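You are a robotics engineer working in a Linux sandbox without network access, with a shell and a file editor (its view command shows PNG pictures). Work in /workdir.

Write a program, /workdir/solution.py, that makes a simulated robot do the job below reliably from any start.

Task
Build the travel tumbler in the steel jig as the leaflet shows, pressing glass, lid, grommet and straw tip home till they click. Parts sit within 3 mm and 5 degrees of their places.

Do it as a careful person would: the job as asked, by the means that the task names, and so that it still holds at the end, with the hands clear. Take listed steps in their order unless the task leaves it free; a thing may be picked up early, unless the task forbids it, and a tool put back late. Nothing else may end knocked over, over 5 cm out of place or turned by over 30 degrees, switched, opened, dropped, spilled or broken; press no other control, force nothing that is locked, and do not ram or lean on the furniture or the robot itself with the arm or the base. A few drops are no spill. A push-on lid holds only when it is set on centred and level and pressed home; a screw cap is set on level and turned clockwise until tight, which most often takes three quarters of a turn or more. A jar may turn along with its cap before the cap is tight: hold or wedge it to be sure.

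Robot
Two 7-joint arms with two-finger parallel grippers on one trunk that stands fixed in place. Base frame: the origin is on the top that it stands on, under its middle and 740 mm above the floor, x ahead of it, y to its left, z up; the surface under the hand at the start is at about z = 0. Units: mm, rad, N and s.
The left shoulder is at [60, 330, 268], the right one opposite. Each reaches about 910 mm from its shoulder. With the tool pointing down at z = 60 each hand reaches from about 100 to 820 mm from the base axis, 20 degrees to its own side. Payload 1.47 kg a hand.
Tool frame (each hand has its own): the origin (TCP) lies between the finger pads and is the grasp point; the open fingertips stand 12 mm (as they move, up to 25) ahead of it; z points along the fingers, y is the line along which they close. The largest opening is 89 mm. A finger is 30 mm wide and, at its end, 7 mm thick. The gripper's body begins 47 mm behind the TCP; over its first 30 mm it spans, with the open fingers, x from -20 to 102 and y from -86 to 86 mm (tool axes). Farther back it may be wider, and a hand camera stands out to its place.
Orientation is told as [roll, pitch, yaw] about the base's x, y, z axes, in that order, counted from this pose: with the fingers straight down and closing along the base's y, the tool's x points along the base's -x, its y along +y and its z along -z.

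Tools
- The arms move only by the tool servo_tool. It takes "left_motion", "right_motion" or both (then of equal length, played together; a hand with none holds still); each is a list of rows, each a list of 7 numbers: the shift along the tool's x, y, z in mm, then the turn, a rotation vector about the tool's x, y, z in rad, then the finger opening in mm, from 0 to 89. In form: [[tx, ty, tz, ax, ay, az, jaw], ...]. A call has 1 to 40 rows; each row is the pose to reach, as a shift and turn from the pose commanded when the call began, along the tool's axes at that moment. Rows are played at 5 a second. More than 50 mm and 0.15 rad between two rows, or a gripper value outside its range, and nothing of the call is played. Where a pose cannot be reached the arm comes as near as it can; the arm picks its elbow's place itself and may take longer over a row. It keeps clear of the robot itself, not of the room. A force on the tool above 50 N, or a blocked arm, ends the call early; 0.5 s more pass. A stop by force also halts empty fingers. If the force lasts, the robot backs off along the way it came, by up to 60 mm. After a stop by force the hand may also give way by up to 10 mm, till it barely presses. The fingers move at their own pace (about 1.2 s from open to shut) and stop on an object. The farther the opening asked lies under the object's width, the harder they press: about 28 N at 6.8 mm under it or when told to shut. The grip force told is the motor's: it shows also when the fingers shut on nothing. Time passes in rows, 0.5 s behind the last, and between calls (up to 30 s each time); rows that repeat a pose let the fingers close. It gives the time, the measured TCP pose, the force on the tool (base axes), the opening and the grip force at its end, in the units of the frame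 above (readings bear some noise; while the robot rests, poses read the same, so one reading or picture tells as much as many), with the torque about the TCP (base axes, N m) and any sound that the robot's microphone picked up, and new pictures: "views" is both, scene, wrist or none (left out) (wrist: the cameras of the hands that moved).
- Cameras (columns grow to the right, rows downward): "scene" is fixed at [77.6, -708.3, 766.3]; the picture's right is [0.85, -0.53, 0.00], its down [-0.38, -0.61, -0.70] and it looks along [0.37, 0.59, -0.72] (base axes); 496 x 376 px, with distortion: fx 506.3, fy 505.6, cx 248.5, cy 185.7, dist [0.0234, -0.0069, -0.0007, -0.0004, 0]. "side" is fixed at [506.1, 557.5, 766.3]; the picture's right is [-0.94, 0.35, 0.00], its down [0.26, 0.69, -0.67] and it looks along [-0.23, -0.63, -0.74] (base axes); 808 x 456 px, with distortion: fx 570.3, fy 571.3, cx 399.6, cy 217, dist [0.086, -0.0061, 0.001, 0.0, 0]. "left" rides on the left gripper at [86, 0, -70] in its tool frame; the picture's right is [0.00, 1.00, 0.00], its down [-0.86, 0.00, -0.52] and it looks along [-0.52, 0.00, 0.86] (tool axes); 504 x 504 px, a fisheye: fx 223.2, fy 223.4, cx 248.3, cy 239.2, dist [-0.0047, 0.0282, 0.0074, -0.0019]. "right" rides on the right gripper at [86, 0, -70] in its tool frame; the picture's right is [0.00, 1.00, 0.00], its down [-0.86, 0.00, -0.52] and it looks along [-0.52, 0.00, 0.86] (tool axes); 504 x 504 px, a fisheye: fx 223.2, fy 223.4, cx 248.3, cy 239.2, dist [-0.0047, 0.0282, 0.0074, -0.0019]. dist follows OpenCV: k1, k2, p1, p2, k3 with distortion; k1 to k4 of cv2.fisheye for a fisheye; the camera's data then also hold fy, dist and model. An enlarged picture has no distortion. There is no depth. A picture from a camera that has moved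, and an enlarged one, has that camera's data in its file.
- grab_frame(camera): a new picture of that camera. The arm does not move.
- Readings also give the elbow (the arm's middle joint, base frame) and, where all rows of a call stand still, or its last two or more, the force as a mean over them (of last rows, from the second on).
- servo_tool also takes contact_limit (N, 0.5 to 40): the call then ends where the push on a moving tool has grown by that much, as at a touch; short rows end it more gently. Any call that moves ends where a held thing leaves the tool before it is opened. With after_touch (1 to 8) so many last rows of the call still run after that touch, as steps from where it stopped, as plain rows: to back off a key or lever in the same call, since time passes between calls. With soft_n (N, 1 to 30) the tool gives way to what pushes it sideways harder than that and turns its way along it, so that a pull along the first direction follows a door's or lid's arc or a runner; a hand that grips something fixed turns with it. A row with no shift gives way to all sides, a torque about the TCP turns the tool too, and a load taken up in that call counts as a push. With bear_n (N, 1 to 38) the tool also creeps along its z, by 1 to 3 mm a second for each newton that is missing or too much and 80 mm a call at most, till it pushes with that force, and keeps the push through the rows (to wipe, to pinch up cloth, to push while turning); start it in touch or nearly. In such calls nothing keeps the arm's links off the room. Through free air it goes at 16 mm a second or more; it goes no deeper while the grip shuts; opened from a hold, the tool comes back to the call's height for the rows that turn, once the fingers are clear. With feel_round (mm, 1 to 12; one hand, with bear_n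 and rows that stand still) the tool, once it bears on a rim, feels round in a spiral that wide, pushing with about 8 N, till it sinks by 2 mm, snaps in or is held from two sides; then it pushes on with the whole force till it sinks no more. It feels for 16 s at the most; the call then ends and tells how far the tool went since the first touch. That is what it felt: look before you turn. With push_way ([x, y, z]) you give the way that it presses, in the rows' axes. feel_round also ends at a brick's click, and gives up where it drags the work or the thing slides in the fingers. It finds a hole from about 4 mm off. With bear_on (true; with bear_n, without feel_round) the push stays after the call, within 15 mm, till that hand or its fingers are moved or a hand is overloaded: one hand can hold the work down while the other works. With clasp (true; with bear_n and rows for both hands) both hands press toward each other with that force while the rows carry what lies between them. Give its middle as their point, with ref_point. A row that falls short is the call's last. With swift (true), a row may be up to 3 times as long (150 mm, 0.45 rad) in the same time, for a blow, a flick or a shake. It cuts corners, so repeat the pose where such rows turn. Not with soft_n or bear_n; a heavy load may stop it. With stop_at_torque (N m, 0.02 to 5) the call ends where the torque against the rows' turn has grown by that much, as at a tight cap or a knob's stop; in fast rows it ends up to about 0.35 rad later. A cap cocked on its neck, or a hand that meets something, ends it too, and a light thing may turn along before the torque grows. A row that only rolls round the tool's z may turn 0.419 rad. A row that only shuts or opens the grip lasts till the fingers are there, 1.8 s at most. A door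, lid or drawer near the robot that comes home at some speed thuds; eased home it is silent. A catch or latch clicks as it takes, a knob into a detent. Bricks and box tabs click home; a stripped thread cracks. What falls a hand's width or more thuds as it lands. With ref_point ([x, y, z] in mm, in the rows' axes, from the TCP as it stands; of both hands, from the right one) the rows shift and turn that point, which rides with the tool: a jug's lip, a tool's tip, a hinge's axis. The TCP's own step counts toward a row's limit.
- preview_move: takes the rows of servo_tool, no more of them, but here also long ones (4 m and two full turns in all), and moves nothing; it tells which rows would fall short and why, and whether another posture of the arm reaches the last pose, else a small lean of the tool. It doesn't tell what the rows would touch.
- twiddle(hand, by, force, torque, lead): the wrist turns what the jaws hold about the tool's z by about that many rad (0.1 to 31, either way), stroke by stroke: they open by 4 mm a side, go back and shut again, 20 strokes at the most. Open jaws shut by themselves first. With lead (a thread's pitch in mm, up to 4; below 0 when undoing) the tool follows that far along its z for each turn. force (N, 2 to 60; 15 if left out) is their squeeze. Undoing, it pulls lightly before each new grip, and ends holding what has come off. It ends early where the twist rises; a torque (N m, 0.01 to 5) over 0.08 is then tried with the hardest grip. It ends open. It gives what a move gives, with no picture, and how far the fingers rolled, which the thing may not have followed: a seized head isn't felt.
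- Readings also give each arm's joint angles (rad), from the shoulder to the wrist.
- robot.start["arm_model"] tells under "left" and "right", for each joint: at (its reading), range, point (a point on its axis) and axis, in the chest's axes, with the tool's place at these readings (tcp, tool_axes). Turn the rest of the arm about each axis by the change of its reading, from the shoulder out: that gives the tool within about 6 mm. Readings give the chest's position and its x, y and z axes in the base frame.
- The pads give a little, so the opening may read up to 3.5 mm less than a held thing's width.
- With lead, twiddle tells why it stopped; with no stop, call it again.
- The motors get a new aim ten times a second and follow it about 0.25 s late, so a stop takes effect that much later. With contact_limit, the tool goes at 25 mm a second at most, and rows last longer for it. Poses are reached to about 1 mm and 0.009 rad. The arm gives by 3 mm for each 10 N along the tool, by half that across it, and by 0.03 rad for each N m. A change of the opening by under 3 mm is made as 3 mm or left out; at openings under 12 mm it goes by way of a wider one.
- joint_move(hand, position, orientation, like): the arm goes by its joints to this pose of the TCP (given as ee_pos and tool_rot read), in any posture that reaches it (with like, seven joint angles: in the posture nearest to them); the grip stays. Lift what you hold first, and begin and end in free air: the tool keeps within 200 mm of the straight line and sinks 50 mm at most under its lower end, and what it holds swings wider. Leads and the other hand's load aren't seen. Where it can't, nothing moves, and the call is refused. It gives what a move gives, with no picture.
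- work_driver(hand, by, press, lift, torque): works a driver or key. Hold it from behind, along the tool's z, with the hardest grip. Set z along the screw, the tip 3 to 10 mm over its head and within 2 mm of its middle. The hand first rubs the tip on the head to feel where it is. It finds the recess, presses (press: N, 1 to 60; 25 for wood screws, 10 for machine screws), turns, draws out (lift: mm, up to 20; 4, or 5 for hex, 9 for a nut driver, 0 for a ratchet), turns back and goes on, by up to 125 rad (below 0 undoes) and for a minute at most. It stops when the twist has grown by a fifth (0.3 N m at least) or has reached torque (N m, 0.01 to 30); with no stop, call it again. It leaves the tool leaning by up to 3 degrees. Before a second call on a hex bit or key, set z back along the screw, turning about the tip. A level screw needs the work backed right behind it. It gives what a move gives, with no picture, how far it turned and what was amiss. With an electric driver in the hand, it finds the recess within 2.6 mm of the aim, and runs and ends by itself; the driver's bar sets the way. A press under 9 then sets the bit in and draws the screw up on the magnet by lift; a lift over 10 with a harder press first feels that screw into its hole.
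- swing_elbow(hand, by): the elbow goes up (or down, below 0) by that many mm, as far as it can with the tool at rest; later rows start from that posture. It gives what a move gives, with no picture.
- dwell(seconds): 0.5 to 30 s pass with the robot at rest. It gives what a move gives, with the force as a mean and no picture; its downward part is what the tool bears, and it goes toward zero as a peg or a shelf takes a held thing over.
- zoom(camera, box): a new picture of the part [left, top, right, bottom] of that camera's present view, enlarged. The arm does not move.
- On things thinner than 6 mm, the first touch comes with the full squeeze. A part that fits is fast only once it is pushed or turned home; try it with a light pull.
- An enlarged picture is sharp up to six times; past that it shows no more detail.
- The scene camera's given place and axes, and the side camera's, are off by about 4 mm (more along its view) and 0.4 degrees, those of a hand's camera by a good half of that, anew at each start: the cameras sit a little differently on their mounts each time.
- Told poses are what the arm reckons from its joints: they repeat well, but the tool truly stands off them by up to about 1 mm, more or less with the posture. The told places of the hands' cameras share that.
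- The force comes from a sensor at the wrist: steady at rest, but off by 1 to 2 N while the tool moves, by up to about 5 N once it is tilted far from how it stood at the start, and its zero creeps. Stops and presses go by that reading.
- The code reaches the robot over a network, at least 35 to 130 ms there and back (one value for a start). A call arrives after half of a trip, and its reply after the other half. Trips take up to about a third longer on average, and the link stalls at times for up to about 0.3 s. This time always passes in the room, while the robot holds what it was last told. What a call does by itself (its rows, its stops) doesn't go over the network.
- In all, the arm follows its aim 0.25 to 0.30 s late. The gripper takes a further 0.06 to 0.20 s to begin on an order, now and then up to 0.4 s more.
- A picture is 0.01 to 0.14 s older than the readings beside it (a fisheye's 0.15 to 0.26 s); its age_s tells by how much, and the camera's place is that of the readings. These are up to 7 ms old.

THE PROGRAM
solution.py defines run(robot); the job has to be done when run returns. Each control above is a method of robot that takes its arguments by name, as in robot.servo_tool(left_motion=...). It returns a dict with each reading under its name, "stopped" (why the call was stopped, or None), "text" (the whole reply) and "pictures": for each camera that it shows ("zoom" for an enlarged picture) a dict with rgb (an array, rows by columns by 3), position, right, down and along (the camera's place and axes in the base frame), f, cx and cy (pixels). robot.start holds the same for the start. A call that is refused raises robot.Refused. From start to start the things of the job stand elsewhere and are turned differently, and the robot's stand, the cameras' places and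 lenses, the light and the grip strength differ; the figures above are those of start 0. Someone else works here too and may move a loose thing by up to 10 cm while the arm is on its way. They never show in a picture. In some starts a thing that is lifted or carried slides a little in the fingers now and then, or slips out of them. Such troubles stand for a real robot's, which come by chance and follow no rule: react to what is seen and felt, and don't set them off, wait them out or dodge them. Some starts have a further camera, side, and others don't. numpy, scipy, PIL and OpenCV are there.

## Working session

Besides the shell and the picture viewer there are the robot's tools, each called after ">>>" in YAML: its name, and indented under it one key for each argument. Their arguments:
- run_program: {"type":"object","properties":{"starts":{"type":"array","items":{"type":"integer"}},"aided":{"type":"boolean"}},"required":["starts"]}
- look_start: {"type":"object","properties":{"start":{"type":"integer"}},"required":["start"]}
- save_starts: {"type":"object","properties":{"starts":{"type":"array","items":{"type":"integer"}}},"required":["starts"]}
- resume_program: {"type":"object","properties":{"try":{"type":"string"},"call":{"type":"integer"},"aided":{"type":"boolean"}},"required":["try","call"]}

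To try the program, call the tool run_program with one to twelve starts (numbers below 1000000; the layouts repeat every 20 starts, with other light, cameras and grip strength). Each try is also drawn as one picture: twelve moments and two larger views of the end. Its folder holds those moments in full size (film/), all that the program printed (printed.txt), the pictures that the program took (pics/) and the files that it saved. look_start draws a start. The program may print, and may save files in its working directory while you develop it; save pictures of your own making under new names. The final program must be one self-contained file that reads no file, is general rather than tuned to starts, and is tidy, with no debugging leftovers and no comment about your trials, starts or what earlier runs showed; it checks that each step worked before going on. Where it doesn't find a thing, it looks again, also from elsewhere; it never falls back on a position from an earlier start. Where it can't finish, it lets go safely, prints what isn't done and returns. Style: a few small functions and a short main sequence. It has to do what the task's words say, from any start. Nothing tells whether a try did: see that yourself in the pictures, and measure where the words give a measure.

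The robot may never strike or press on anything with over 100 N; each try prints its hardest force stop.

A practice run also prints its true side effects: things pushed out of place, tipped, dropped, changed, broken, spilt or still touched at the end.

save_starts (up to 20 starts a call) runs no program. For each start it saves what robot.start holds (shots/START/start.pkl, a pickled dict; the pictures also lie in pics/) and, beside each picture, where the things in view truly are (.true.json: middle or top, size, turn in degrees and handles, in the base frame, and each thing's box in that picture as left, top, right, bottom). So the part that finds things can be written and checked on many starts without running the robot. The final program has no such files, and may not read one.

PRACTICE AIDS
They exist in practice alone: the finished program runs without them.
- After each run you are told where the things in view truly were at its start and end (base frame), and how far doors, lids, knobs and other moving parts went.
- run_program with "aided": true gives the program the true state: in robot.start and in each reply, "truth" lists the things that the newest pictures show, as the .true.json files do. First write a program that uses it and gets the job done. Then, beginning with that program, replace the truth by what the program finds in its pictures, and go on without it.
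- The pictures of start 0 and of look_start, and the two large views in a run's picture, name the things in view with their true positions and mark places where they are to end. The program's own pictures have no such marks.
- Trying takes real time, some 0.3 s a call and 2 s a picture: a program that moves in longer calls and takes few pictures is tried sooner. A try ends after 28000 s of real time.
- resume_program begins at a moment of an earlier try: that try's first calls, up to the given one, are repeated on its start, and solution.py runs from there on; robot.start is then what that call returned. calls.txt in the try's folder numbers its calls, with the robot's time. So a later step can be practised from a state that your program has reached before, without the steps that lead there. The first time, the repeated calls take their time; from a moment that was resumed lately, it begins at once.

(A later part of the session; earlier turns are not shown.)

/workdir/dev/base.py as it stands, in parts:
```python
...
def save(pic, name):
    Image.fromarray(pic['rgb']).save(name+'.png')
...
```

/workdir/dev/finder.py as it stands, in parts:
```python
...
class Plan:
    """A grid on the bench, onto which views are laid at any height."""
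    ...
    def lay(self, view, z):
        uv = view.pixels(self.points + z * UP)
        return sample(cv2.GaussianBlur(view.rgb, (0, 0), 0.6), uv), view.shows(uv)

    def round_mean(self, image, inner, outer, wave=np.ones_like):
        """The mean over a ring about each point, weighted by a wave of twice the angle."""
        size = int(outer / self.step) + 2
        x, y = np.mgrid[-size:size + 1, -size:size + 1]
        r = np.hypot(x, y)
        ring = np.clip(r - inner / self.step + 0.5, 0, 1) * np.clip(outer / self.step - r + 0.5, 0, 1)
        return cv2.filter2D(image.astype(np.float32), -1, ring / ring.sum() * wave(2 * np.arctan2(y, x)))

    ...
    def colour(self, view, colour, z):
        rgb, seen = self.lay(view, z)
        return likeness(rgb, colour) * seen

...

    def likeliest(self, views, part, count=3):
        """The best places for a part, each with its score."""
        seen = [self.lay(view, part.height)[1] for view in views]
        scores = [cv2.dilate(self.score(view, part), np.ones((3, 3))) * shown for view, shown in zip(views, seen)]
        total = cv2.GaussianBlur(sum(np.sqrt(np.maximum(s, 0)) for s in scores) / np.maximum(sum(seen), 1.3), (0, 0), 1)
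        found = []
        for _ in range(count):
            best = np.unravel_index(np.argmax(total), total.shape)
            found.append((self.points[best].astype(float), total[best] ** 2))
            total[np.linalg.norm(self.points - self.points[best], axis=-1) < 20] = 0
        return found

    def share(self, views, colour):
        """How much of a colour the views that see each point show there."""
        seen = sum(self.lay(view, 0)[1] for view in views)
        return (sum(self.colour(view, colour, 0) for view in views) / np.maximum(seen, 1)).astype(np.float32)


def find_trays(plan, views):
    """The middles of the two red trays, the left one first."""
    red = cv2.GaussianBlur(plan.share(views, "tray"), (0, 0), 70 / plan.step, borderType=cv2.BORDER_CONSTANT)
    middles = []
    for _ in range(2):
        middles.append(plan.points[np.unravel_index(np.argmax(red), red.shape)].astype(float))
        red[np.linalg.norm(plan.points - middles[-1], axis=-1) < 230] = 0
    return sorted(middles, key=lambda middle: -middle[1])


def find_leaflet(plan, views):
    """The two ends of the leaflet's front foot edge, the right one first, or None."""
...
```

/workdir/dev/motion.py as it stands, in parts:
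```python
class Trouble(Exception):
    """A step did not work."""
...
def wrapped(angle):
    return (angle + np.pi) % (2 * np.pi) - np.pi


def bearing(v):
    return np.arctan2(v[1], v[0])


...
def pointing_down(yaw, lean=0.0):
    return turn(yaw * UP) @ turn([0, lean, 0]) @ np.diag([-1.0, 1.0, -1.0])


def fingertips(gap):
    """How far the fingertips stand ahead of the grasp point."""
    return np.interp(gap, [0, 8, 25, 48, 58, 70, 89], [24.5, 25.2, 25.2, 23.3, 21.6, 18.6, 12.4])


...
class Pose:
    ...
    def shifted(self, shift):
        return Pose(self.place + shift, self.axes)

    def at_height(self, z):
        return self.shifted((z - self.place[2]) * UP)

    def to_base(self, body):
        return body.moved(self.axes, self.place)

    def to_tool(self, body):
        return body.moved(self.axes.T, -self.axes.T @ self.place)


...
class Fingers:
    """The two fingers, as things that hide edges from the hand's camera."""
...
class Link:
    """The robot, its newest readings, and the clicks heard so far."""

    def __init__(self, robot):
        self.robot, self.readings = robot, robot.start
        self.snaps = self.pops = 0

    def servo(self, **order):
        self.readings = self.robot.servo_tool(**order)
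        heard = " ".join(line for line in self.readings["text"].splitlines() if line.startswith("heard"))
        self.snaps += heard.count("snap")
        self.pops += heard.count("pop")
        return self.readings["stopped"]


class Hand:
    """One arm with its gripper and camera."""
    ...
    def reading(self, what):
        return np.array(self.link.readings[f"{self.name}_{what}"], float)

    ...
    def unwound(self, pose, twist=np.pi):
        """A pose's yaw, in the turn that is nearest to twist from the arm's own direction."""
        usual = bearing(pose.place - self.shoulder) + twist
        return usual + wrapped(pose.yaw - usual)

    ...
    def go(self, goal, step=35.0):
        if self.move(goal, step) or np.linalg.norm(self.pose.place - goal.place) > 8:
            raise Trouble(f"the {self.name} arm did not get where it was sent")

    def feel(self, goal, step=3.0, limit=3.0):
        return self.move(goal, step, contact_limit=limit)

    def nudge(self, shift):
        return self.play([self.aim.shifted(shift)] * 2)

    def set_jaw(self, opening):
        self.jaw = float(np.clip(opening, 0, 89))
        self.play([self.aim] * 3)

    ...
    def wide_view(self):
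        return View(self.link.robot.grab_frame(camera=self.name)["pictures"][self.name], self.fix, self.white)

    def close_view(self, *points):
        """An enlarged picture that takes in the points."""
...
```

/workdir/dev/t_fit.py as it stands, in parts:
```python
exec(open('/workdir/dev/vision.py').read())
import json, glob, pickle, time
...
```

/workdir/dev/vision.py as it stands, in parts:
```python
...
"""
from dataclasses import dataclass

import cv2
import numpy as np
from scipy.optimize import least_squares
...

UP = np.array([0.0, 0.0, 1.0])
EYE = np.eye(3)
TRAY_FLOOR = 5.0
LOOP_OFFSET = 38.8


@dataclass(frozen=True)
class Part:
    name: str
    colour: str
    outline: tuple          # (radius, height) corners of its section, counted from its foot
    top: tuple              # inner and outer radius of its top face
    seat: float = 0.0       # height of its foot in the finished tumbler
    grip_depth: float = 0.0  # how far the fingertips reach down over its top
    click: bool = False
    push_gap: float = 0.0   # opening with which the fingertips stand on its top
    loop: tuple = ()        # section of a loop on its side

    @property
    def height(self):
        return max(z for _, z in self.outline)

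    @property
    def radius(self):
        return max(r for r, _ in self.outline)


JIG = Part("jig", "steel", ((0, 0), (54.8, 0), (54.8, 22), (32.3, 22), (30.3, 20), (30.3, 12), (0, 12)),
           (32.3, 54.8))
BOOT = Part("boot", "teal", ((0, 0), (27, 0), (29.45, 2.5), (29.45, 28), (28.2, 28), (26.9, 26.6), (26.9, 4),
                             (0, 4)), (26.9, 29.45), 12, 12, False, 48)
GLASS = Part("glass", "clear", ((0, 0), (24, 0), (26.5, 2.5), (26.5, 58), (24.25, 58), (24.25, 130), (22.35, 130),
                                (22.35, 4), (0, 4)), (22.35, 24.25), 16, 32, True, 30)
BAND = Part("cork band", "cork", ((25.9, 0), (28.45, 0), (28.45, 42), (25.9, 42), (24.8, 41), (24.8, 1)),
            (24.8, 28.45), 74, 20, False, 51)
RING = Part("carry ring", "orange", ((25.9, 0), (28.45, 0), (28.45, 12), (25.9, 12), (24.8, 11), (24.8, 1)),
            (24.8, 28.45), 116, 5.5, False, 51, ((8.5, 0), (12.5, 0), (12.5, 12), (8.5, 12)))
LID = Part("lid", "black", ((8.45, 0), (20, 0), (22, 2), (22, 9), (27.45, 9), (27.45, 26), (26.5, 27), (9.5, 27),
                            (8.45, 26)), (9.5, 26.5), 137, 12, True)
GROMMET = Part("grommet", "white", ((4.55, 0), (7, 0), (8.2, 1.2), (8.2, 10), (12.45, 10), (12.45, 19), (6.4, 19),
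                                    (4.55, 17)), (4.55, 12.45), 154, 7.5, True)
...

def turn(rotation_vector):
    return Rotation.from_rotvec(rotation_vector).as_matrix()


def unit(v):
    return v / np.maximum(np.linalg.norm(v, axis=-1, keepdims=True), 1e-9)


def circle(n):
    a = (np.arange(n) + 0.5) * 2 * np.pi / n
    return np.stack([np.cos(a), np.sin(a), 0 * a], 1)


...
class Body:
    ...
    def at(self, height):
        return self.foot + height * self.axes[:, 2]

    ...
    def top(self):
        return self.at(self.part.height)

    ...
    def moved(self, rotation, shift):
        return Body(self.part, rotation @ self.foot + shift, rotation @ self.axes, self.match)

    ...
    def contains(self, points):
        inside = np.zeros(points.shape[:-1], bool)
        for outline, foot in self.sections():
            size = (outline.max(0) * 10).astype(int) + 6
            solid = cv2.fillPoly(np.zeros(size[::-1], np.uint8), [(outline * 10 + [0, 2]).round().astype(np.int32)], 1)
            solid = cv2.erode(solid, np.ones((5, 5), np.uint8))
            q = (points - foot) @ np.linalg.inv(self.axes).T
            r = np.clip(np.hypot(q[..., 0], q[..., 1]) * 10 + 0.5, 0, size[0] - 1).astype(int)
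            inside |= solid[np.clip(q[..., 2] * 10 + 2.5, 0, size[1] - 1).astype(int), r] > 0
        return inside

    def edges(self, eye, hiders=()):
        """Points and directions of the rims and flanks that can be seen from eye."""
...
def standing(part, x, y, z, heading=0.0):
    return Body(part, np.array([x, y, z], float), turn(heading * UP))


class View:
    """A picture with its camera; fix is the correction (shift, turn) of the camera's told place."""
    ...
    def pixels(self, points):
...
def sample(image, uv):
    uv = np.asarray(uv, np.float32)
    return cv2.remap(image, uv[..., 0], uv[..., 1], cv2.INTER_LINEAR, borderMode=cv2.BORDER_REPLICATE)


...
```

View /workdir/tmp/a.png

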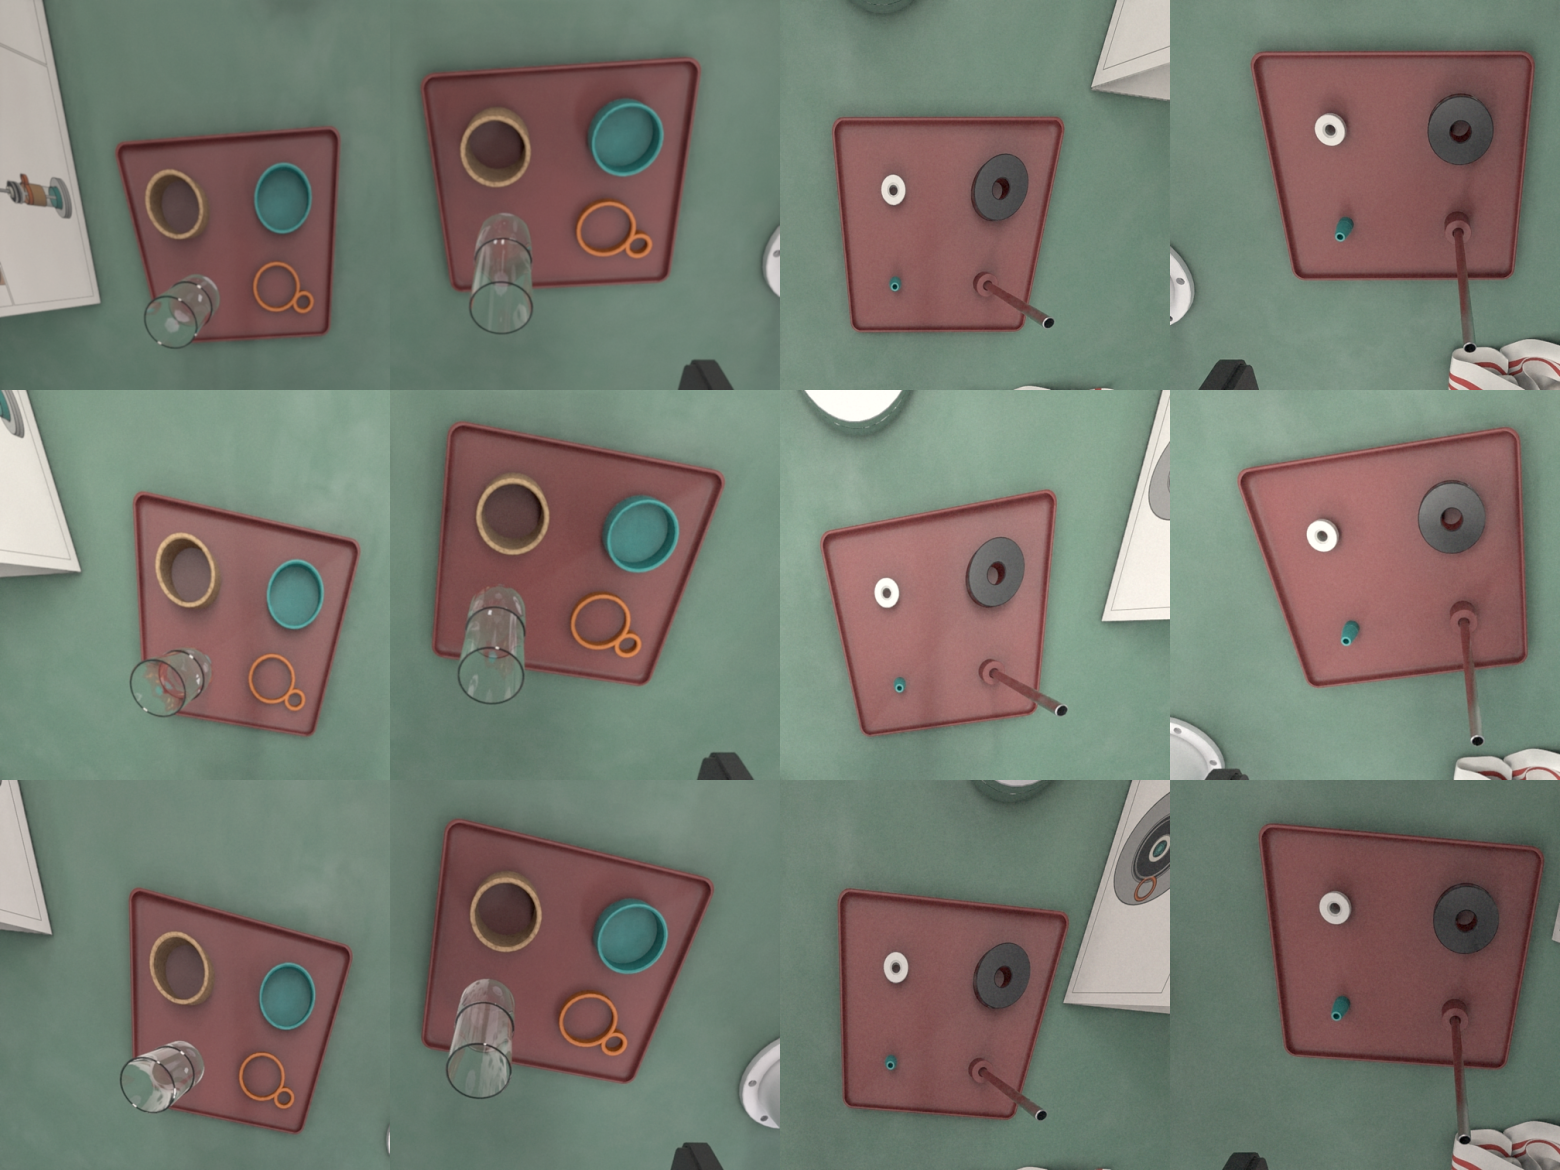

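```bash
cd /workdir && cat > dev/job.py <<'E'


def hand_spheres(gap):
    """The hand and wrist as spheres (x, y, z, radius) in the tool frame."""
    fingers = [(x, side * (gap / 2 + out), z, r) for side in (-1, 1) for x, out, z, r in (
        (-10, 4, fingertips(gap) - 5, 5), (10, 4, fingertips(gap) - 5, 5), (0, 8, -12, 16), (0, 44 - gap / 4, -50, 21))]
    return np.array(fingers + [(0, 0, -72, 26), (82, 0, -72, 26), (45, 0, -95, 26)]
                    + [(0, 0, -z, 48) for z in range(120, 320, 40)])


class Cell:
    """The two hands, and where each thing on the bench was last seen."""

    def __init__(self, robot):
        self.link = Link(robot)
        self.hands = Hand(self.link, "left", 1), Hand(self.link, "right", -1)
        self.things = {}
        self.leaflet = None
        self.trays = {}
        self.built = []

    def tumbler(self):
        return [self.things[part] for part in (JIG, *self.built)]

    def clearance(self, pose, gap, held=None, ignore=()):
        """The least distance from the hand, and what it holds, to the things on the bench."""
        spheres = hand_spheres(gap)
        if held:
            spheres = np.vstack([spheres, np.pad(held.hull(), ((0, 0), (0, 1)))])
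        points = pose.place + spheres[:, :3] @ pose.axes.T
        hulls = [body.hull() for part, body in self.things.items() if part not in ignore]
        gaps = []
        for hull in [MAST] + hulls:
            middle = (hull.max(0) + hull.min(0))[:2] / 2
            beside = np.linalg.norm(points[:, :2] - middle, axis=1) - np.linalg.norm(hull[:, :2] - middle, axis=1).max()
            gaps.append(outside(beside, points[:, 2] - hull[:, 2].max()))
        if self.leaflet is not None:
            right, left = self.leaflet
            along, offsets = unit(left - right), points - (left + right) / 2
            ahead = offsets @ (np.cross(UP, along) * np.cos(LEAFLET_LEAN) + UP * np.sin(LEAFLET_LEAN)) + 8
            gaps.append(outside(ahead, np.abs(offsets @ along) - LEAFLET_WIDTH / 2, points[:, 2] - LEAFLET_HEIGHT))
        return (np.min(gaps, 0) - spheres[:, 3]).min()

    def awkwardness(self, hand, pose, gap, ignore=()):
        """How bad a pose is: near to things, near to the arm's own base or to the wrist's stop, or leaning."""
        wrist = np.linalg.norm((pose.place - 247 * pose.axes[:, 2] - hand.shoulder)[:2])
        twist = abs(hand.unwound(pose) - bearing(pose.place - hand.shoulder) - np.pi)
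        return (2 * max(22 - self.clearance(pose, gap, ignore=ignore), 0) + 1.5 * max(208 - wrist, 0)
                + 200 * max(twist - 2.45, 0) + 6 * abs(wrapped(pose.yaw - hand.easy_yaw))
                + 120 * np.linalg.norm(pose.axes[:2, 2]))

    def travel(self, hand, goal):
        """Goes up, across and down to a pose, no higher than it takes to keep clear."""
        start, ignore = hand.aim, (hand.held.part,) if hand.held else ()
        for z in np.arange(max(start.place[2], goal.place[2]), 600, 12):
            way = hand.way(start.at_height(z), goal.at_height(z), np.linspace(0, 1, 25))
            if z > 420 or min(self.clearance(pose, hand.jaw, hand.held, ignore) for pose in way) > 18:
                break
        if z > start.place[2] + 2:
            hand.go(start.at_height(z), 25)
        hand.go(goal.at_height(z))
        if z > goal.place[2] + 0.3 and hand.feel(goal, 5, 6):
            hand.nudge(20 * UP)
            raise Trouble("the hand met something on its way down")


def outside(*distances):
    """The distance to a solid from the distances to its faces; below zero inside it."""
    return np.linalg.norm(np.maximum(distances, 0), axis=0) + np.minimum(np.max(distances, 0), 0)


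def lookout(hand, x, y):
    return Pose(np.array([x, y, 330.0]), pointing_down(hand.easy_yaw))


def park(cell, hand):
    cell.travel(hand, lookout(hand, 350, 480 * hand.side))


def survey(cell):
    """Finds the leaflet, the jig and the trays from high above."""
    views = [View(hand.first_picture, hand.fix, hand.white) for hand in cell.hands]
    plan = Plan(np.array([400.0, 0, 0]), 260, 600, 2.0)
    for hand in cell.hands:
        hand.go(hand.aim.at_height(max(330, hand.aim.place[2])))
    for x, y in (350, 250), (300, 220), (400, 300):
        for hand in sorted(cell.hands, key=lambda hand: -hand.side * hand.aim.place[1]):
            hand.go(lookout(hand, x, y * hand.side))
        views += [hand.wide_view() for hand in cell.hands]
        place, score = plan.likeliest(views, JIG)
        if score > FOUND:
            cell.things[JIG] = standing(JIG, *place)
            cell.leaflet = find_leaflet(plan, views)
            cell.trays = dict(zip(cell.hands, find_trays(plan, views)))
            return
    raise Trouble("the jig is not to be seen")


def search(cell, hand, middle, parts):
    """Looks for upright parts round a place, from two sides; tells which it found."""
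    views, found = [], []
    for ahead, outward in (0, 66), (80, -44):
        cell.travel(hand, lookout(hand, np.clip(middle[0] - 40, 290, 380) + ahead, middle[1] + hand.side * outward))
        views.append(hand.close_view(middle + 135 * circle(12), middle + 110 * circle(12) + 150 * UP))
    plan = Plan(middle, 140, 140, 1.0)
    for part in parts:
        place, score = plan.likeliest(views, part)
        if score > FOUND and np.linalg.norm((place - cell.things[JIG].foot)[:2]) > JIG.radius:
            heading = loop_heading(views, place) if part.loop else 0.0
            cell.things[part] = standing(part, *place[:2], TRAY_FLOOR, heading)
            found.append(part)
    return found


def calibrate(cell, hand):
    """Finds how the hand's camera truly sits, from pictures of the jig taken all round."""
    sights = []
    for yaw, aside, z in (0, 60, 220), (-1.2, -20, 100), (1.2, 0, 200), (1.2, 20, 130), (0, 0, 90):
        jig, axes = cell.things[JIG], pointing_down(hand.easy_yaw + yaw * hand.side)
        above = max(body.top[2] for body in cell.tumbler()) - JIG.height
        cell.travel(hand, Pose(jig.foot + aside * axes[:, 1] + (z + above) * UP, axes))
        view = hand.close_view(jig.hull(10))
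        seen = fit(view, jig, jig.top, [4, 4, 3, 0.003, 0.003, 0], hiders=cell.tumbler()[1:])
        if seen.match > SURE:
            sights.append((*view.told, (seen.top - view.eye) @ view.axes))

    def misfit(state):
        errors = [(state[6:] - place - axes @ state[:3]) @ axes @ turn(state[3:6]) - seen for place, axes, seen in sights]
        return np.r_[np.ravel(errors) / 0.35, state[:3] / 2, state[3:6] / 0.004, (state[8] - JIG.height) / 0.3]

    if len(sights) < 3:
        raise Trouble("the jig does not show clearly")
    state = least_squares(misfit, np.r_[hand.fix, cell.things[JIG].top], loss="soft_l1", f_scale=2).x
    hand.fix = state[:6]
    cell.things[JIG] = standing(JIG, *state[6:8], 0)


def levelling(axis, onto=UP):
    """The least turn that lays an axis onto another."""
    normal = np.cross(unit(axis), onto)
    return turn(unit(normal) * np.arctan2(np.linalg.norm(normal), unit(axis) @ onto))


def carrying(held, axes, foot):
    """The pose, near to axes, in which the held part stands upright at foot, its loop to the right."""
    axes = levelling(axes @ held.axes[:, 2]) @ axes
    if held.part.loop:
        axes = turn((-np.pi / 2 - bearing(axes @ held.axes[:, 0])) * UP) @ axes
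    return Pose(foot - axes @ held.foot, axes)


def grasp_pose(body, yaw, lean, side):
    """Where the hand takes a part: across its middle, or the ring by the wall on one side."""
    part = body.part
    axes = levelling(UP, body.axes[:, 2]) @ pointing_down(yaw, lean)
    tips = body.at(part.height - part.grip_depth) + side * RING_PINCH * axes[:, 1]
    return Pose(tips - fingertips(part.grip_width) * axes[:, 2], axes)


def choose_grasp(cell, hand, body, shun):
    """The least awkward yaw, lean and side to take a part by, away from the yaws to shun."""
    part = body.part

    def cost(choice):
        pose = grasp_pose(body, *choice)
        total = cell.awkwardness(hand, pose, part.grip_width + 22, (part,))
        total += sum(40 * (abs(wrapped(2 * (choice[0] - yaw))) < 1) for yaw in shun)
        if part.loop:
            over_glass = carrying(pose.to_tool(body), pose.axes, cell.things[GLASS].top)
            total += cell.awkwardness(hand, over_glass, part.grip_width, (part, GLASS))
            total += 500 * (choice[2] * pose.axes[:, 1] @ body.axes[:, 0] > 0.3)
        return total

    return min(product(YAWS, (0, -0.1, 0.1, -0.2, 0.2), (-1, 1) if part.loop else (0,)), key=cost)


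def measure(cell, hand, body, doubt):
    """A part's place, from an enlarged picture."""
    others = [thing for part, thing in cell.things.items() if part is not body.part]
    hiders = [Fingers(hand.pose, hand.gap), *(thing for thing in others if np.linalg.norm(thing.foot - body.foot) < 260)]
    if body.part is STRAW and body.foot[2] < 10:
        hiders.append(standing(HOLDER, *body.foot))
    return fit(hand.close_view(body.hull(6 + 1.5 * doubt[0])), body, body.top, doubt, hiders=hiders)


def pick(cell, hand, part, shun):
    """Takes a part from where it stands, and lifts it."""
    hand.set_jaw(part.grip_width + 22)
    lean = 0.03 if part is STRAW else 0.003
    choice = choose_grasp(cell, hand, cell.things[part], shun)
    for _ in range(3):
        body = cell.things[part]
        cell.travel(hand, grasp_pose(body, *choice).shifted((part.grip_depth + 22) * UP))
        seen = measure(cell, hand, body, [4, 4, 0.5, lean, lean, 0.08 * bool(part.loop)])
        if seen.match < SURE:
            raise Trouble(f"the {part.name} is not where it was")
        cell.things[part] = seen
        if np.linalg.norm(seen.top - body.top) < 6:
            break
    pose = grasp_pose(seen, *choice)
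    hand.go(pose.shifted(-(part.grip_depth + 8) * pose.axes[:, 2]))
    if hand.feel(pose, 3, 4):
        shun.append(choice[0])
        raise Trouble(f"the fingers met something beside the {part.name}")
    hand.set_jaw(0 if part.loop else part.grip_width - 8)
    if not hand.jaw + 1.2 < hand.gap < part.grip_width + 2.5:
        raise Trouble(f"the fingers missed the {part.name}")
    held = hand.pose.to_tool(seen)
    hand.held = held.moved(EYE, [0, -choice[2] * RING_PINCH - held.at(part.height - part.grip_depth)[1], 0])
    hand.go(hand.aim.shifted(30 * seen.axes[:, 2]), 6)


def sight(cell, hand, host):
    """Measures the held part and what it goes onto, in one picture; tells how far either had moved."""
    pose, part, target = hand.pose, hand.held.part, cell.things[host]
    squash = np.diag([1, min(hand.gap / part.grip_width, 1) if part.soft else 1, 1])
    held = pose.to_base(Body(part, hand.held.foot, squash @ hand.held.axes))
    fingers = Fingers(pose, hand.gap)
    view = hand.close_view(held.hull(7), *(target.at(host.height - down) + (host.radius + 8) * circle(12) for down in (-4, 15)))
    pivot = held.at(part.height - part.grip_depth / 2)
    seen = fit(view, held, pivot, [2.5, 0.6, 3.5, 0.012, 0.06, 0.04 * bool(part.loop)], pose.axes, [fingers])
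    hiders = [fingers, seen, *(body for body in cell.tumbler() if body.part is not host)]
    lean = 0.015 if host is STRAW else 0.002
    found = fit(view, target, target.top, [2.5, 2.5, 0.5, lean, lean, 0], hiders=hiders)
    if min(seen.match, found.match) < SURE:
        return np.inf
    in_tool, before = pose.to_tool(seen), hand.held
    hand.held = Body(part, in_tool.foot, Rotation.from_matrix(np.linalg.solve(squash, in_tool.axes)).as_matrix())
    cell.things[host] = found
    return max(np.abs(hand.held.hull() - before.hull()).max(), np.linalg.norm(found.top - target.top))


def line_up(cell, hand, host):
    """Holds the part beside and above its place until a picture agrees with what the hand believes."""
    part = hand.held.part

    def cost(yaw):
        axes = turn((yaw - hand.aim.yaw) * UP) @ hand.aim.axes
        seated = carrying(hand.held, axes, cell.things[JIG].foot + part.seat * UP)
        return cell.awkwardness(hand, seated, part.grip_width + 14, (part, JIG, *cell.built))

    axes = turn((min(YAWS, key=cost) - hand.aim.yaw) * UP) @ hand.aim.axes
    for aside in 0, 0, 12, -12:
        pose = carrying(hand.held, axes, cell.things[host].top + 24 * UP)
        cell.travel(hand, pose.shifted(pointing_down(pose.yaw) @ [-0.9 * part.radius, aside, 0]))
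        if sight(cell, hand, host) < 4:
            return
    raise Trouble(f"the {part.name} and its place do not show clearly")


def bear_down(hand, zero, force, done):
    """Pushes straight down in small steps, giving way sideways, up to a force or until done."""
    for _ in range(70):
        felt = hand.force - zero
        if done() or felt[2] > force - 0.7:
            return
        aside = np.clip(0.3 * felt[:2], -1, 1)
        if hand.nudge(np.r_[aside, -np.clip((force - felt[2]) / 2, 0.8, 1.8)]):
            return


def ease_off(hand, zero):
    felt = hand.force - zero
    if felt[2] > 2:
        hand.nudge(felt[2] / 1.8 * UP)


def insert(cell, hand, part):
    """Lowers the held part into its place and lets go of it."""
    host, link = HOSTS[part], cell.link
    for miss in (0, 0), (0, 0), (1.2, 0), (-1.2, 0), (0, 1.2), (0, -1.2):
        line_up(cell, hand, host)
        mouth = cell.things[host].top + [*miss, 0]
        entry = carrying(hand.held, hand.aim.axes, mouth)
        depth = part.height - part.grip_depth if part.loop else mouth[2] - part.seat
        hand.go(entry.shifted(10 * UP))
        hand.go(entry.shifted(4 * UP))
        zero = hand.force

        def sunk():
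            return mouth[2] - hand.pose.to_base(hand.held).foot[2]

        hand.feel(entry.shifted(-(depth + 3) * UP), 2.2, 2.5)
        if sunk() < depth - 1.5:
            bear_down(hand, zero, 3 if part.soft or part.loop else 7, lambda: sunk() > depth - 1.5)
        if sunk() > min(depth - 3, 4):
            break
        hand.go(hand.aim.shifted(14 * UP))
    else:
        raise Trouble(f"the {part.name} does not go in")
    if part.click:
        bear_down(hand, zero, 0.7 * float(hand.reading("grip_force")), lambda: link.clicks >= cell.clicks_due(part))
    ease_off(hand, zero)
    cell.things[part] = hand.pose.to_base(hand.held)
    let_go(hand)
    hand.go(hand.aim.at_height(max(cell.things[part].top[2], mouth[2]) + 50), 12)


def let_go(hand):
    width, hand.held = hand.held.part.grip_width, None
    hand.set_jaw(width + 16)


def push_home(cell, hand, part):
    """Presses on a part's top with the fingertips."""
    body, link = cell.things[part], cell.link
    middle = body.top if part.click else cell.things[HOSTS[part]].top
    hand.set_jaw(part.push_gap)

    def tips_at(z):
        return Pose(np.r_[middle[:2], z + fingertips(part.push_gap)], pointing_down(hand.aim.yaw))

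    hand.go(tips_at(max(body.top[2], middle[2]) + 8))
    zero = hand.force
    hand.feel(tips_at(part.seat + part.height - 3), 2.2, 2.5)
    if part.click:
        bear_down(hand, zero, 47, lambda: link.clicks >= cell.clicks_due(part))
    else:
        bear_down(hand, zero, 10, lambda: hand.pose.place[2] < tips_at(part.seat + part.height + 0.5).place[2])
    ease_off(hand, zero)
    hand.go(hand.aim.at_height(max(body.top[2], middle[2]) + 50), 12)


def seated(cell, hand, part):
    """Looks whether a part sits in its place."""
    host, last = cell.things[HOSTS[part]], cell.things[part]
    guess = standing(part, *host.top[:2], part.seat, bearing(last.axes[:, 0]))
    seen = measure(cell, hand, guess, [0.7, 0.7, 8 if part.loop else 2.5, 0.02, 0.02, 0.06 * bool(part.loop)])
    if seen.match < SURE:
        return False
    cell.things[part] = seen
    return abs(seen.foot[2] - part.seat) < 2.2 and seen.tilt < 0.05


def install(cell, hand, part):
    """Brings one part from its tray into its place, and makes sure of it."""
    shun = []
    for _ in range(4):
        try:
            pick(cell, hand, part, shun)
            insert(cell, hand, part)
            break
        except Trouble as trouble:
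            print("Trying again:", trouble)
            if hand.held and not isinstance(trouble, Slipped):
                raise
            hand.held = None
            hand.set_jaw(part.grip_width + 22)
            hand.go(hand.aim.shifted(50 * UP), 10)
            if not search(cell, hand, cell.trays[hand], [part]):
                raise
    else:
        raise Trouble(f"the {part.name} could not be taken")
    for _ in range(3):
        if cell.link.clicks >= cell.clicks_due(part) and seated(cell, hand, part):
            cell.built.append(part)
            return
        push_home(cell, hand, part)
    raise Trouble(f"the {part.name} does not sit in its place")


def run(robot):
    cell = Cell(robot)
    try:
        survey(cell)
        for hand in cell.hands:
            park(cell, hand)
        for hand, parts in zip(cell.hands, (STEPS[:4], STEPS[4:])):
            search(cell, hand, cell.trays[hand], parts)
            calibrate(cell, hand)
            park(cell, hand)
        for hand, parts in zip(cell.hands, (STEPS[:4], STEPS[4:])):
            for part in parts:
                install(cell, hand, part)
            park(cell, hand)
    except (Trouble, robot.Refused) as trouble:
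        print(f"Stopped: {trouble}. Not done:", ", ".join(part.name for part in STEPS if part not in cell.built))
E
python - <<'E'
import re
def sub(f, a, b):
    s=open(f).read(); assert a in s, (f,a); open(f,'w').write(s.replace(a,b))
V='/workdir/dev/vision.py'; F='/workdir/dev/finder.py'; M='/workdir/dev/motion.py'; J='/workdir/dev/job.py'
s=open(V).read()
head=s[:s.index('UP = np')].replace('from dataclasses import dataclass\n','from dataclasses import dataclass\nfrom functools import lru_cache\nfrom itertools import product\n')
parts='''UP = np.array([0.0, 0.0, 1.0])
EYE = np.eye(3)
YAWS = np.arange(24) * np.pi / 12
TRAY_FLOOR = 5.0
LOOP_OFFSET = 38.8      # from the carry ring's middle to the middle of its loop
RING_PINCH = 24.2       # from the carry ring's middle to the middle between the fingers that hold its wall
LEAFLET_WIDTH, LEAFLET_HEIGHT, LEAFLET_LEAN = 440.0, 270.0, 0.33
MAST = np.array([[x, y, 700.0] for x in (-60, 60) for y in (-60, 60)])
FOUND = 0.55            # least score of a part that counts as found
SURE = 0.45             # least share of a part's edges that a picture has to confirm


@dataclass(frozen=True)
class Part:
    name: str
    colour: str
    outline: tuple           # (radius, height) corners of its section, counted from its foot
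    top: tuple               # inner and outer radius of its top face
    seat: float = 0.0        # height of its foot in the finished tumbler
    grip_width: float = 0.0
    grip_depth: float = 0.0  # how far the fingertips reach down over its top
    push_gap: float = 0.0    # opening with which the fingertips stand on its top
    click: bool = False
    soft: bool = False
    loop: tuple = ()         # section of a loop on its side

    @property
    def height(self):
        return max(z for _, z in self.outline)

    @property
    def radius(self):
        return max(r for r, _ in self.outline)


JIG = Part("jig", "steel", ((0, 0), (54.8, 0), (54.8, 22), (32.3, 22), (30.3, 20), (30.3, 12), (0, 12)), (32.3, 54.8))
HOLDER = Part("straw holder", "tray", ((0, 0), (13, 0), (13, 25), (0, 25)), (0, 13))
BOOT = Part("boot", "teal",
            ((0, 0), (27, 0), (29.45, 2.5), (29.45, 28), (28.2, 28), (26.9, 26.6), (26.9, 4), (0, 4)), (26.9, 29.45),
            seat=12, grip_width=58.9, grip_depth=13, push_gap=50, soft=True)
GLASS = Part("glass", "clear",
             ((0, 0), (24, 0), (26.5, 2.5), (26.5, 58), (24.25, 58), (24.25, 130), (22.35, 130), (22.35, 4), (0, 4)),
             (22.35, 24.25), seat=16, grip_width=48.5, grip_depth=32, push_gap=30, click=True)
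BAND = Part("cork band", "cork", ((25.9, 0), (28.45, 0), (28.45, 42), (25.9, 42), (24.8, 41), (24.8, 1)), (24.8, 28.45),
            seat=74, grip_width=56.9, grip_depth=22, push_gap=51.5)
RING = Part("carry ring", "orange", ((25.9, 0), (28.45, 0), (28.45, 12), (25.9, 12), (24.8, 11), (24.8, 1)), (24.8, 28.45),
            seat=116, grip_width=8.5, grip_depth=5.5, push_gap=51.5,
            loop=((9.5, 0), (12.7, 0), (12.7, 12), (9.5, 12), (8.5, 11), (8.5, 1)))
LID = Part("lid", "black",
           ((8.45, 0), (20, 0), (22, 2), (22, 9), (27.45, 9), (27.45, 26), (26.5, 27), (9.5, 27), (8.45, 26)), (9.5, 26.5),
           seat=137, grip_width=54.9, grip_depth=13, click=True)
GROMMET = Part("grommet", "white",
               ((4.55, 0), (7, 0), (8.2, 1.2), (8.2, 10), (12.45, 10), (12.45, 19), (6.4, 19), (4.55, 17)), (4.55, 12.45),
               seat=154, grip_width=24.9, grip_depth=7.5, click=True, soft=True)
STRAW = Part("straw", "bore", ((0, 0), (4, 0), (4, 194.5), (3.3, 195), (0, 195)), (0, 3.3),
             seat=20, grip_width=8, grip_depth=28)
TIP = Part("straw tip", "teal", ((4.2, 0), (7.5, 0), (7.5, 11), (4.5, 32), (2.95, 32), (2.95, 12), (4.2, 12)), (2.95, 6),
           seat=203, grip_width=15, grip_depth=27, click=True)
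STEPS = (BOOT, GLASS, BAND, RING, LID, GROMMET, STRAW, TIP)
HOSTS = dict(zip(STEPS, (JIG, BOOT, GLASS, GLASS, GLASS, LID, GROMMET, STRAW)))     # whose top each part meets first


'''
open(V,'w').write(head+parts+s[s.index('def turn('):])
sub(V,'''            size = (outline.max(0) * 10).astype(int) + 6
            solid = cv2.fillPoly(np.zeros(size[::-1], np.uint8), [(outline * 10 + [0, 2]).round().astype(np.int32)], 1)
            solid = cv2.erode(solid, np.ones((5, 5), np.uint8))
            q = (points - foot) @ np.linalg.inv(self.axes).T
            r = np.clip(np.hypot(q[..., 0], q[..., 1]) * 10 + 0.5, 0, size[0] - 1).astype(int)
            inside |= solid[np.clip(q[..., 2] * 10 + 2.5, 0, size[1] - 1).astype(int), r] > 0
''','''            solid = section_mask(tuple(map(tuple, outline)))
            q = (points - foot) @ np.linalg.inv(self.axes).T
            r = np.clip(np.hypot(q[..., 0], q[..., 1]) * 10 + 0.5, 0, solid.shape[1] - 1).astype(int)
            inside |= solid[np.clip(q[..., 2] * 10 + 2.5, 0, solid.shape[0] - 1).astype(int), r]
''')
sub(V,'''@dataclass(frozen=True)
class Body:''','''@lru_cache
def section_mask(outline):
    """The inside of a section, in tenths of a millimetre, a little short of its edges."""
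    corners = (np.array(outline) * 10 + [0, 2]).round().astype(np.int32)
    solid = cv2.fillPoly(np.zeros(corners.max(0)[::-1] + 4, np.uint8), [corners], 1)
    return cv2.erode(solid, np.ones((5, 5), np.uint8)) > 0


@dataclass(frozen=True)
class Body:''')
s=open(F).read()
a=s.index('    def likeliest'); b=s.index('    def share')
s=s[:a]+'''    def likeliest(self, views, part):
        """The best place for a part, and its score."""
        seen = [self.lay(view, part.height)[1] for view in views]
        scores = [cv2.dilate(self.score(view, part), np.ones((3, 3))) * shown for view, shown in zip(views, seen)]
        total = cv2.GaussianBlur(sum(np.sqrt(np.maximum(s, 0)) for s in scores) / np.maximum(sum(seen), 1.3), (0, 0), 1)
        best = np.unravel_index(np.argmax(total), total.shape)
        return self.points[best].astype(float), total[best] ** 2

'''+s[b:]
s=s.replace('''def find_trays(''','''def loop_heading(views, place):
    """Which way the loop of the carry ring at a place points."""
    plan, ways = Plan(place, 70, 70, 1.0), circle(180)
    score = sum(plan.round_mean(plan.colour(view, RING.colour, TRAY_FLOOR + RING.height), 8.5, 12.7) for view in views)
    return bearing(ways[np.argmax(sample(score, 70 + LOOP_OFFSET * ways[None, :, 1::-1]))])


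def find_trays(''')
open(F,'w').write(s)
sub(M,"self.snaps = self.pops = 0","self.clicks = 0")
sub(M,'''        self.snaps += heard.count("snap")
        self.pops += heard.count("pop")
''','''        self.clicks += heard.count("snap") - heard.count("pop")
''')
sub(M,"and the clicks heard so far","and how many joints were heard to click and not to come apart again")
sub(J,'''    def clearance(self''','''    def clicks_due(self, part):
        return sum(step.click for step in STEPS[:STEPS.index(part) + 1])

    def clearance(self''')
E
cat > dev/tail.py <<'E'


# ---- development logging (not part of the final program)
import builtins, pickle, time, functools, traceback
from PIL import Image
np.set_printoptions(precision=1, suppress=True, linewidth=250)
_S = dict(depth=0, n=0, truth={}, t0=time.process_time(), cell=None)
def log(*a):
    with open('log.txt', 'a') as f: builtins.print(' '*_S['depth'], *a, file=f)
def print(*a):
    builtins.print(*a); log('PRINT', *a)
def _short(x):
    if isinstance(x, Part): return x.name
    if isinstance(x, Hand): return x.name
    if isinstance(x, (float, np.floating)): return '%.2f' % x
    if isinstance(x, (bool, np.bool_, int)): return str(x)
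    if isinstance(x, (tuple, list)): return '(' + ','.join(_short(y) for y in x) + ')'
    return ''
def _wrap(name):
    f = globals()[name]
    @functools.wraps(f)
    def g(*a, **k):
        if a and isinstance(a[0], Cell): _S['cell'] = a[0]
        log('>', name, *[s for s in map(_short, a) if s], 'call', _S['n']); _S['depth'] += 1
        try: r = f(*a, **k)
        except Exception as e:
            log('!', name, type(e).__name__, e); raise
        finally: _S['depth'] -= 1
        if r is not None and _short(r): log('<', name, _short(r))
        if name == 'calibrate': log('  fix', a[1].fix*[1, 1, 1, 1e3, 1e3, 1e3], 'jig', a[0].things[JIG].foot)
        return r
    globals()[name] = g
for _n in 'survey search calibrate choose_grasp pick sight line_up bear_down insert push_home seated install recover put_back turn_loop stand_up turn_over find'.split():
    if _n in globals(): _wrap(_n)
_servo = Link.servo
def servo(self, **o):
    r = _servo(self, **o); R = self.readings; _S['n'] += 1
    h = 'left' if 'left_motion' in o else 'right'; rows = o[h+'_motion']
    extra = [l[:150] for l in R['text'].split('\n') if not l.startswith(('left_', 'right_', 'chest', 'time_s', 'left joints', 'right joints'))]
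    extra = ' | '.join(extra).split(': the force on the tool changed')[0]
    log('.', h[0], len(rows), 't%.0f' % R['time_s'], R[h+'_ee_pos'], np.degrees(R[h+'_tool_rot']), 'F', R[h+'_ft_force'], 'gap', R[h+'_finger_gap'], R[h+'_grip_force'], extra)
    return r
Link.servo = servo
def _centre(t):
    a = np.radians(t['yaw']); return np.array(t['centre']) - 11.5*np.array([np.cos(a), np.sin(a), 0])*('ring' in t['name'])
_fit = fit
def fit(view, guess, pivot, doubt, frame=EYE, hiders=()):
    t = time.process_time(); b = _fit(view, guess, pivot, doubt, frame, hiders); t = time.process_time()-t
    T = _S['truth'].get(b.part.name.split()[-1]); c = b.at(b.part.height/2)
    log('fit', b.part.name, 'm%.2f' % b.match, 'mid', c, 'moved', c-guess.at(b.part.height/2), 'tilt', np.degrees(unit(b.axes[:, 2])[:2]), 'head %.0f' % np.degrees(bearing(b.axes[:, 0])) if b.part.loop else '',
        *(('ERR', c-_centre(T), 'T', T['tilt'], T['yaw']) if T else ()), '#%d %.1fs' % (_S['n'], t))
    im = (255*np.clip(view.rgb/255, 0, 1)**.7).astype(np.uint8)
    for u in view.pixels(b.edges(view.eye, hiders)[0]): cv2.circle(im, tuple((u*16).astype(int)), 10, (255, 255, 0), -1, cv2.LINE_AA, 4)
    nm = 'fit%03d_%s' % (_S['n'], b.part.name.split()[-1]); Image.fromarray(im).save(nm+'.jpg', quality=88)
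    d = dict(view.__dict__); d['rgb'] = d['rgb'].astype(np.float16)
    H = [('F', h.pose.place, h.pose.axes, h.gap) if isinstance(h, Fingers) else (h.part.name, h.foot, h.axes) for h in hiders]
    pickle.dump(dict(view=d, guess=(guess.part.name, guess.foot, guess.axes), pivot=pivot, doubt=doubt, frame=frame, hiders=H, truth=T, result=(b.foot, b.axes, b.match)), open(nm+'.pkl', 'wb'))
    return b
_likeliest = Plan.likeliest
def likeliest(self, views, part, *a):
    r = _likeliest(self, views, part, *a); log('likeliest', part.name, r[0], '%.2f' % r[1]); return r
Plan.likeliest = likeliest
class _Spy:
    def __init__(s, robot): s.r = robot
    def __getattr__(s, k):
        v = getattr(s.r, k)
        if k not in ('zoom', 'grab_frame'): return v
        def g(**a):
            r = v(**a); _S['n'] += 1
            _S['truth'] = {t['name'].split()[-1]: t for t in r.get('truth', [])}
            return r
        return g
_run = run
def run(robot):
    t = time.time()
    try: _run(_Spy(robot))
    except Exception: log(traceback.format_exc()); raise
    log('END real %.0f cpu %.0f' % (time.time()-t, time.process_time()-_S['t0']), 'clicks', _S['cell'].link.clicks)
E
cat > dev/build.sh <<'E'
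cd /workdir; cat dev/vision.py dev/finder.py dev/motion.py dev/job.py > solution.py
[ "$1" = final ] || cat dev/tail.py >> solution.py
python -c "import solution"; rm -rf __pycache__
E
sh dev/build.sh; df -h /workdir | tail -1
```

```text
/dev/vda        252G  1.9G   80G   3% /
```

>>> run_program:
  starts: [2]
  aided: true

```text
start 2: the program ran to its end; ended at 482 s after 270 calls; force stops 0; side effects: none; picture: runs/015_start2/film.png
truly, at the start (base frame, mm): steel jig middle [278.0, 48.0, 11.0], turned -41.0 degrees; silicone boot middle [286.0, 234.0, 19.0], turned 100.0 degrees; cork band middle [394.0, 252.0, 26.0], turned 100.0 degrees; carry ring middle [270.0, 325.0, 11.0], turned 160.0 degrees; long steel straw middle [391.0, -249.0, 103.0], turned 88.0 degrees; slim tumbler glass middle [379.0, 345.0, 70.0], turned 100.0 degrees; tumbler lid middle [393.0, -157.0, 19.0], turned 88.0 degrees; straw grommet middle [283.0, -154.0, 15.0], turned 88.0 degrees; straw tip middle [281.0, -246.0, 21.0], turned 88.0 degrees; tumbler leaflet middle [591.0, 15.0, 133.0], turned -85.0 degrees; red lid tray middle [337.0, -202.0, 15.0], turned -92.0 degrees; red body tray middle [332.0, 289.0, 7.0], turned -80.0 degrees; tea towel middle [490.0, -499.0, 23.0], its own corners [[623.0, -412.0, 22.0], [606.0, -496.0, 1.0], [393.0, -536.0, 1.0], [514.0, -472.0, 45.0]], 24% lying open
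truly, at the end (base frame, mm): steel jig middle [278.0, 48.0, 11.0], turned -41.0 degrees; silicone boot middle [279.0, 49.0, 26.0], turned 114.0 degrees; cork band middle [279.0, 49.0, 95.0], turned 100.0 degrees; carry ring middle [279.0, 38.0, 122.0], turned -90.0 degrees; long steel straw middle [279.0, 48.0, 118.0], turned 85.0 degrees; slim tumbler glass middle [279.0, 49.0, 81.0], turned 100.0 degrees; tumbler lid middle [279.0, 49.0, 151.0], turned 83.0 degrees; straw grommet middle [279.0, 49.0, 164.0], turned 90.0 degrees; straw tip middle [278.0, 50.0, 220.0], turned 88.0 degrees; tea towel middle [490.0, -499.0, 23.0], its own corners [[623.0, -412.0, 22.0], [606.0, -496.0, 1.0], [393.0, -536.0, 1.0], [514.0, -472.0, 45.0]], 24% lying open; red body tray middle [332.0, 289.0, 7.0], turned -80.0 degrees; red lid tray middle [337.0, -202.0, 15.0], turned -92.0 degrees
```

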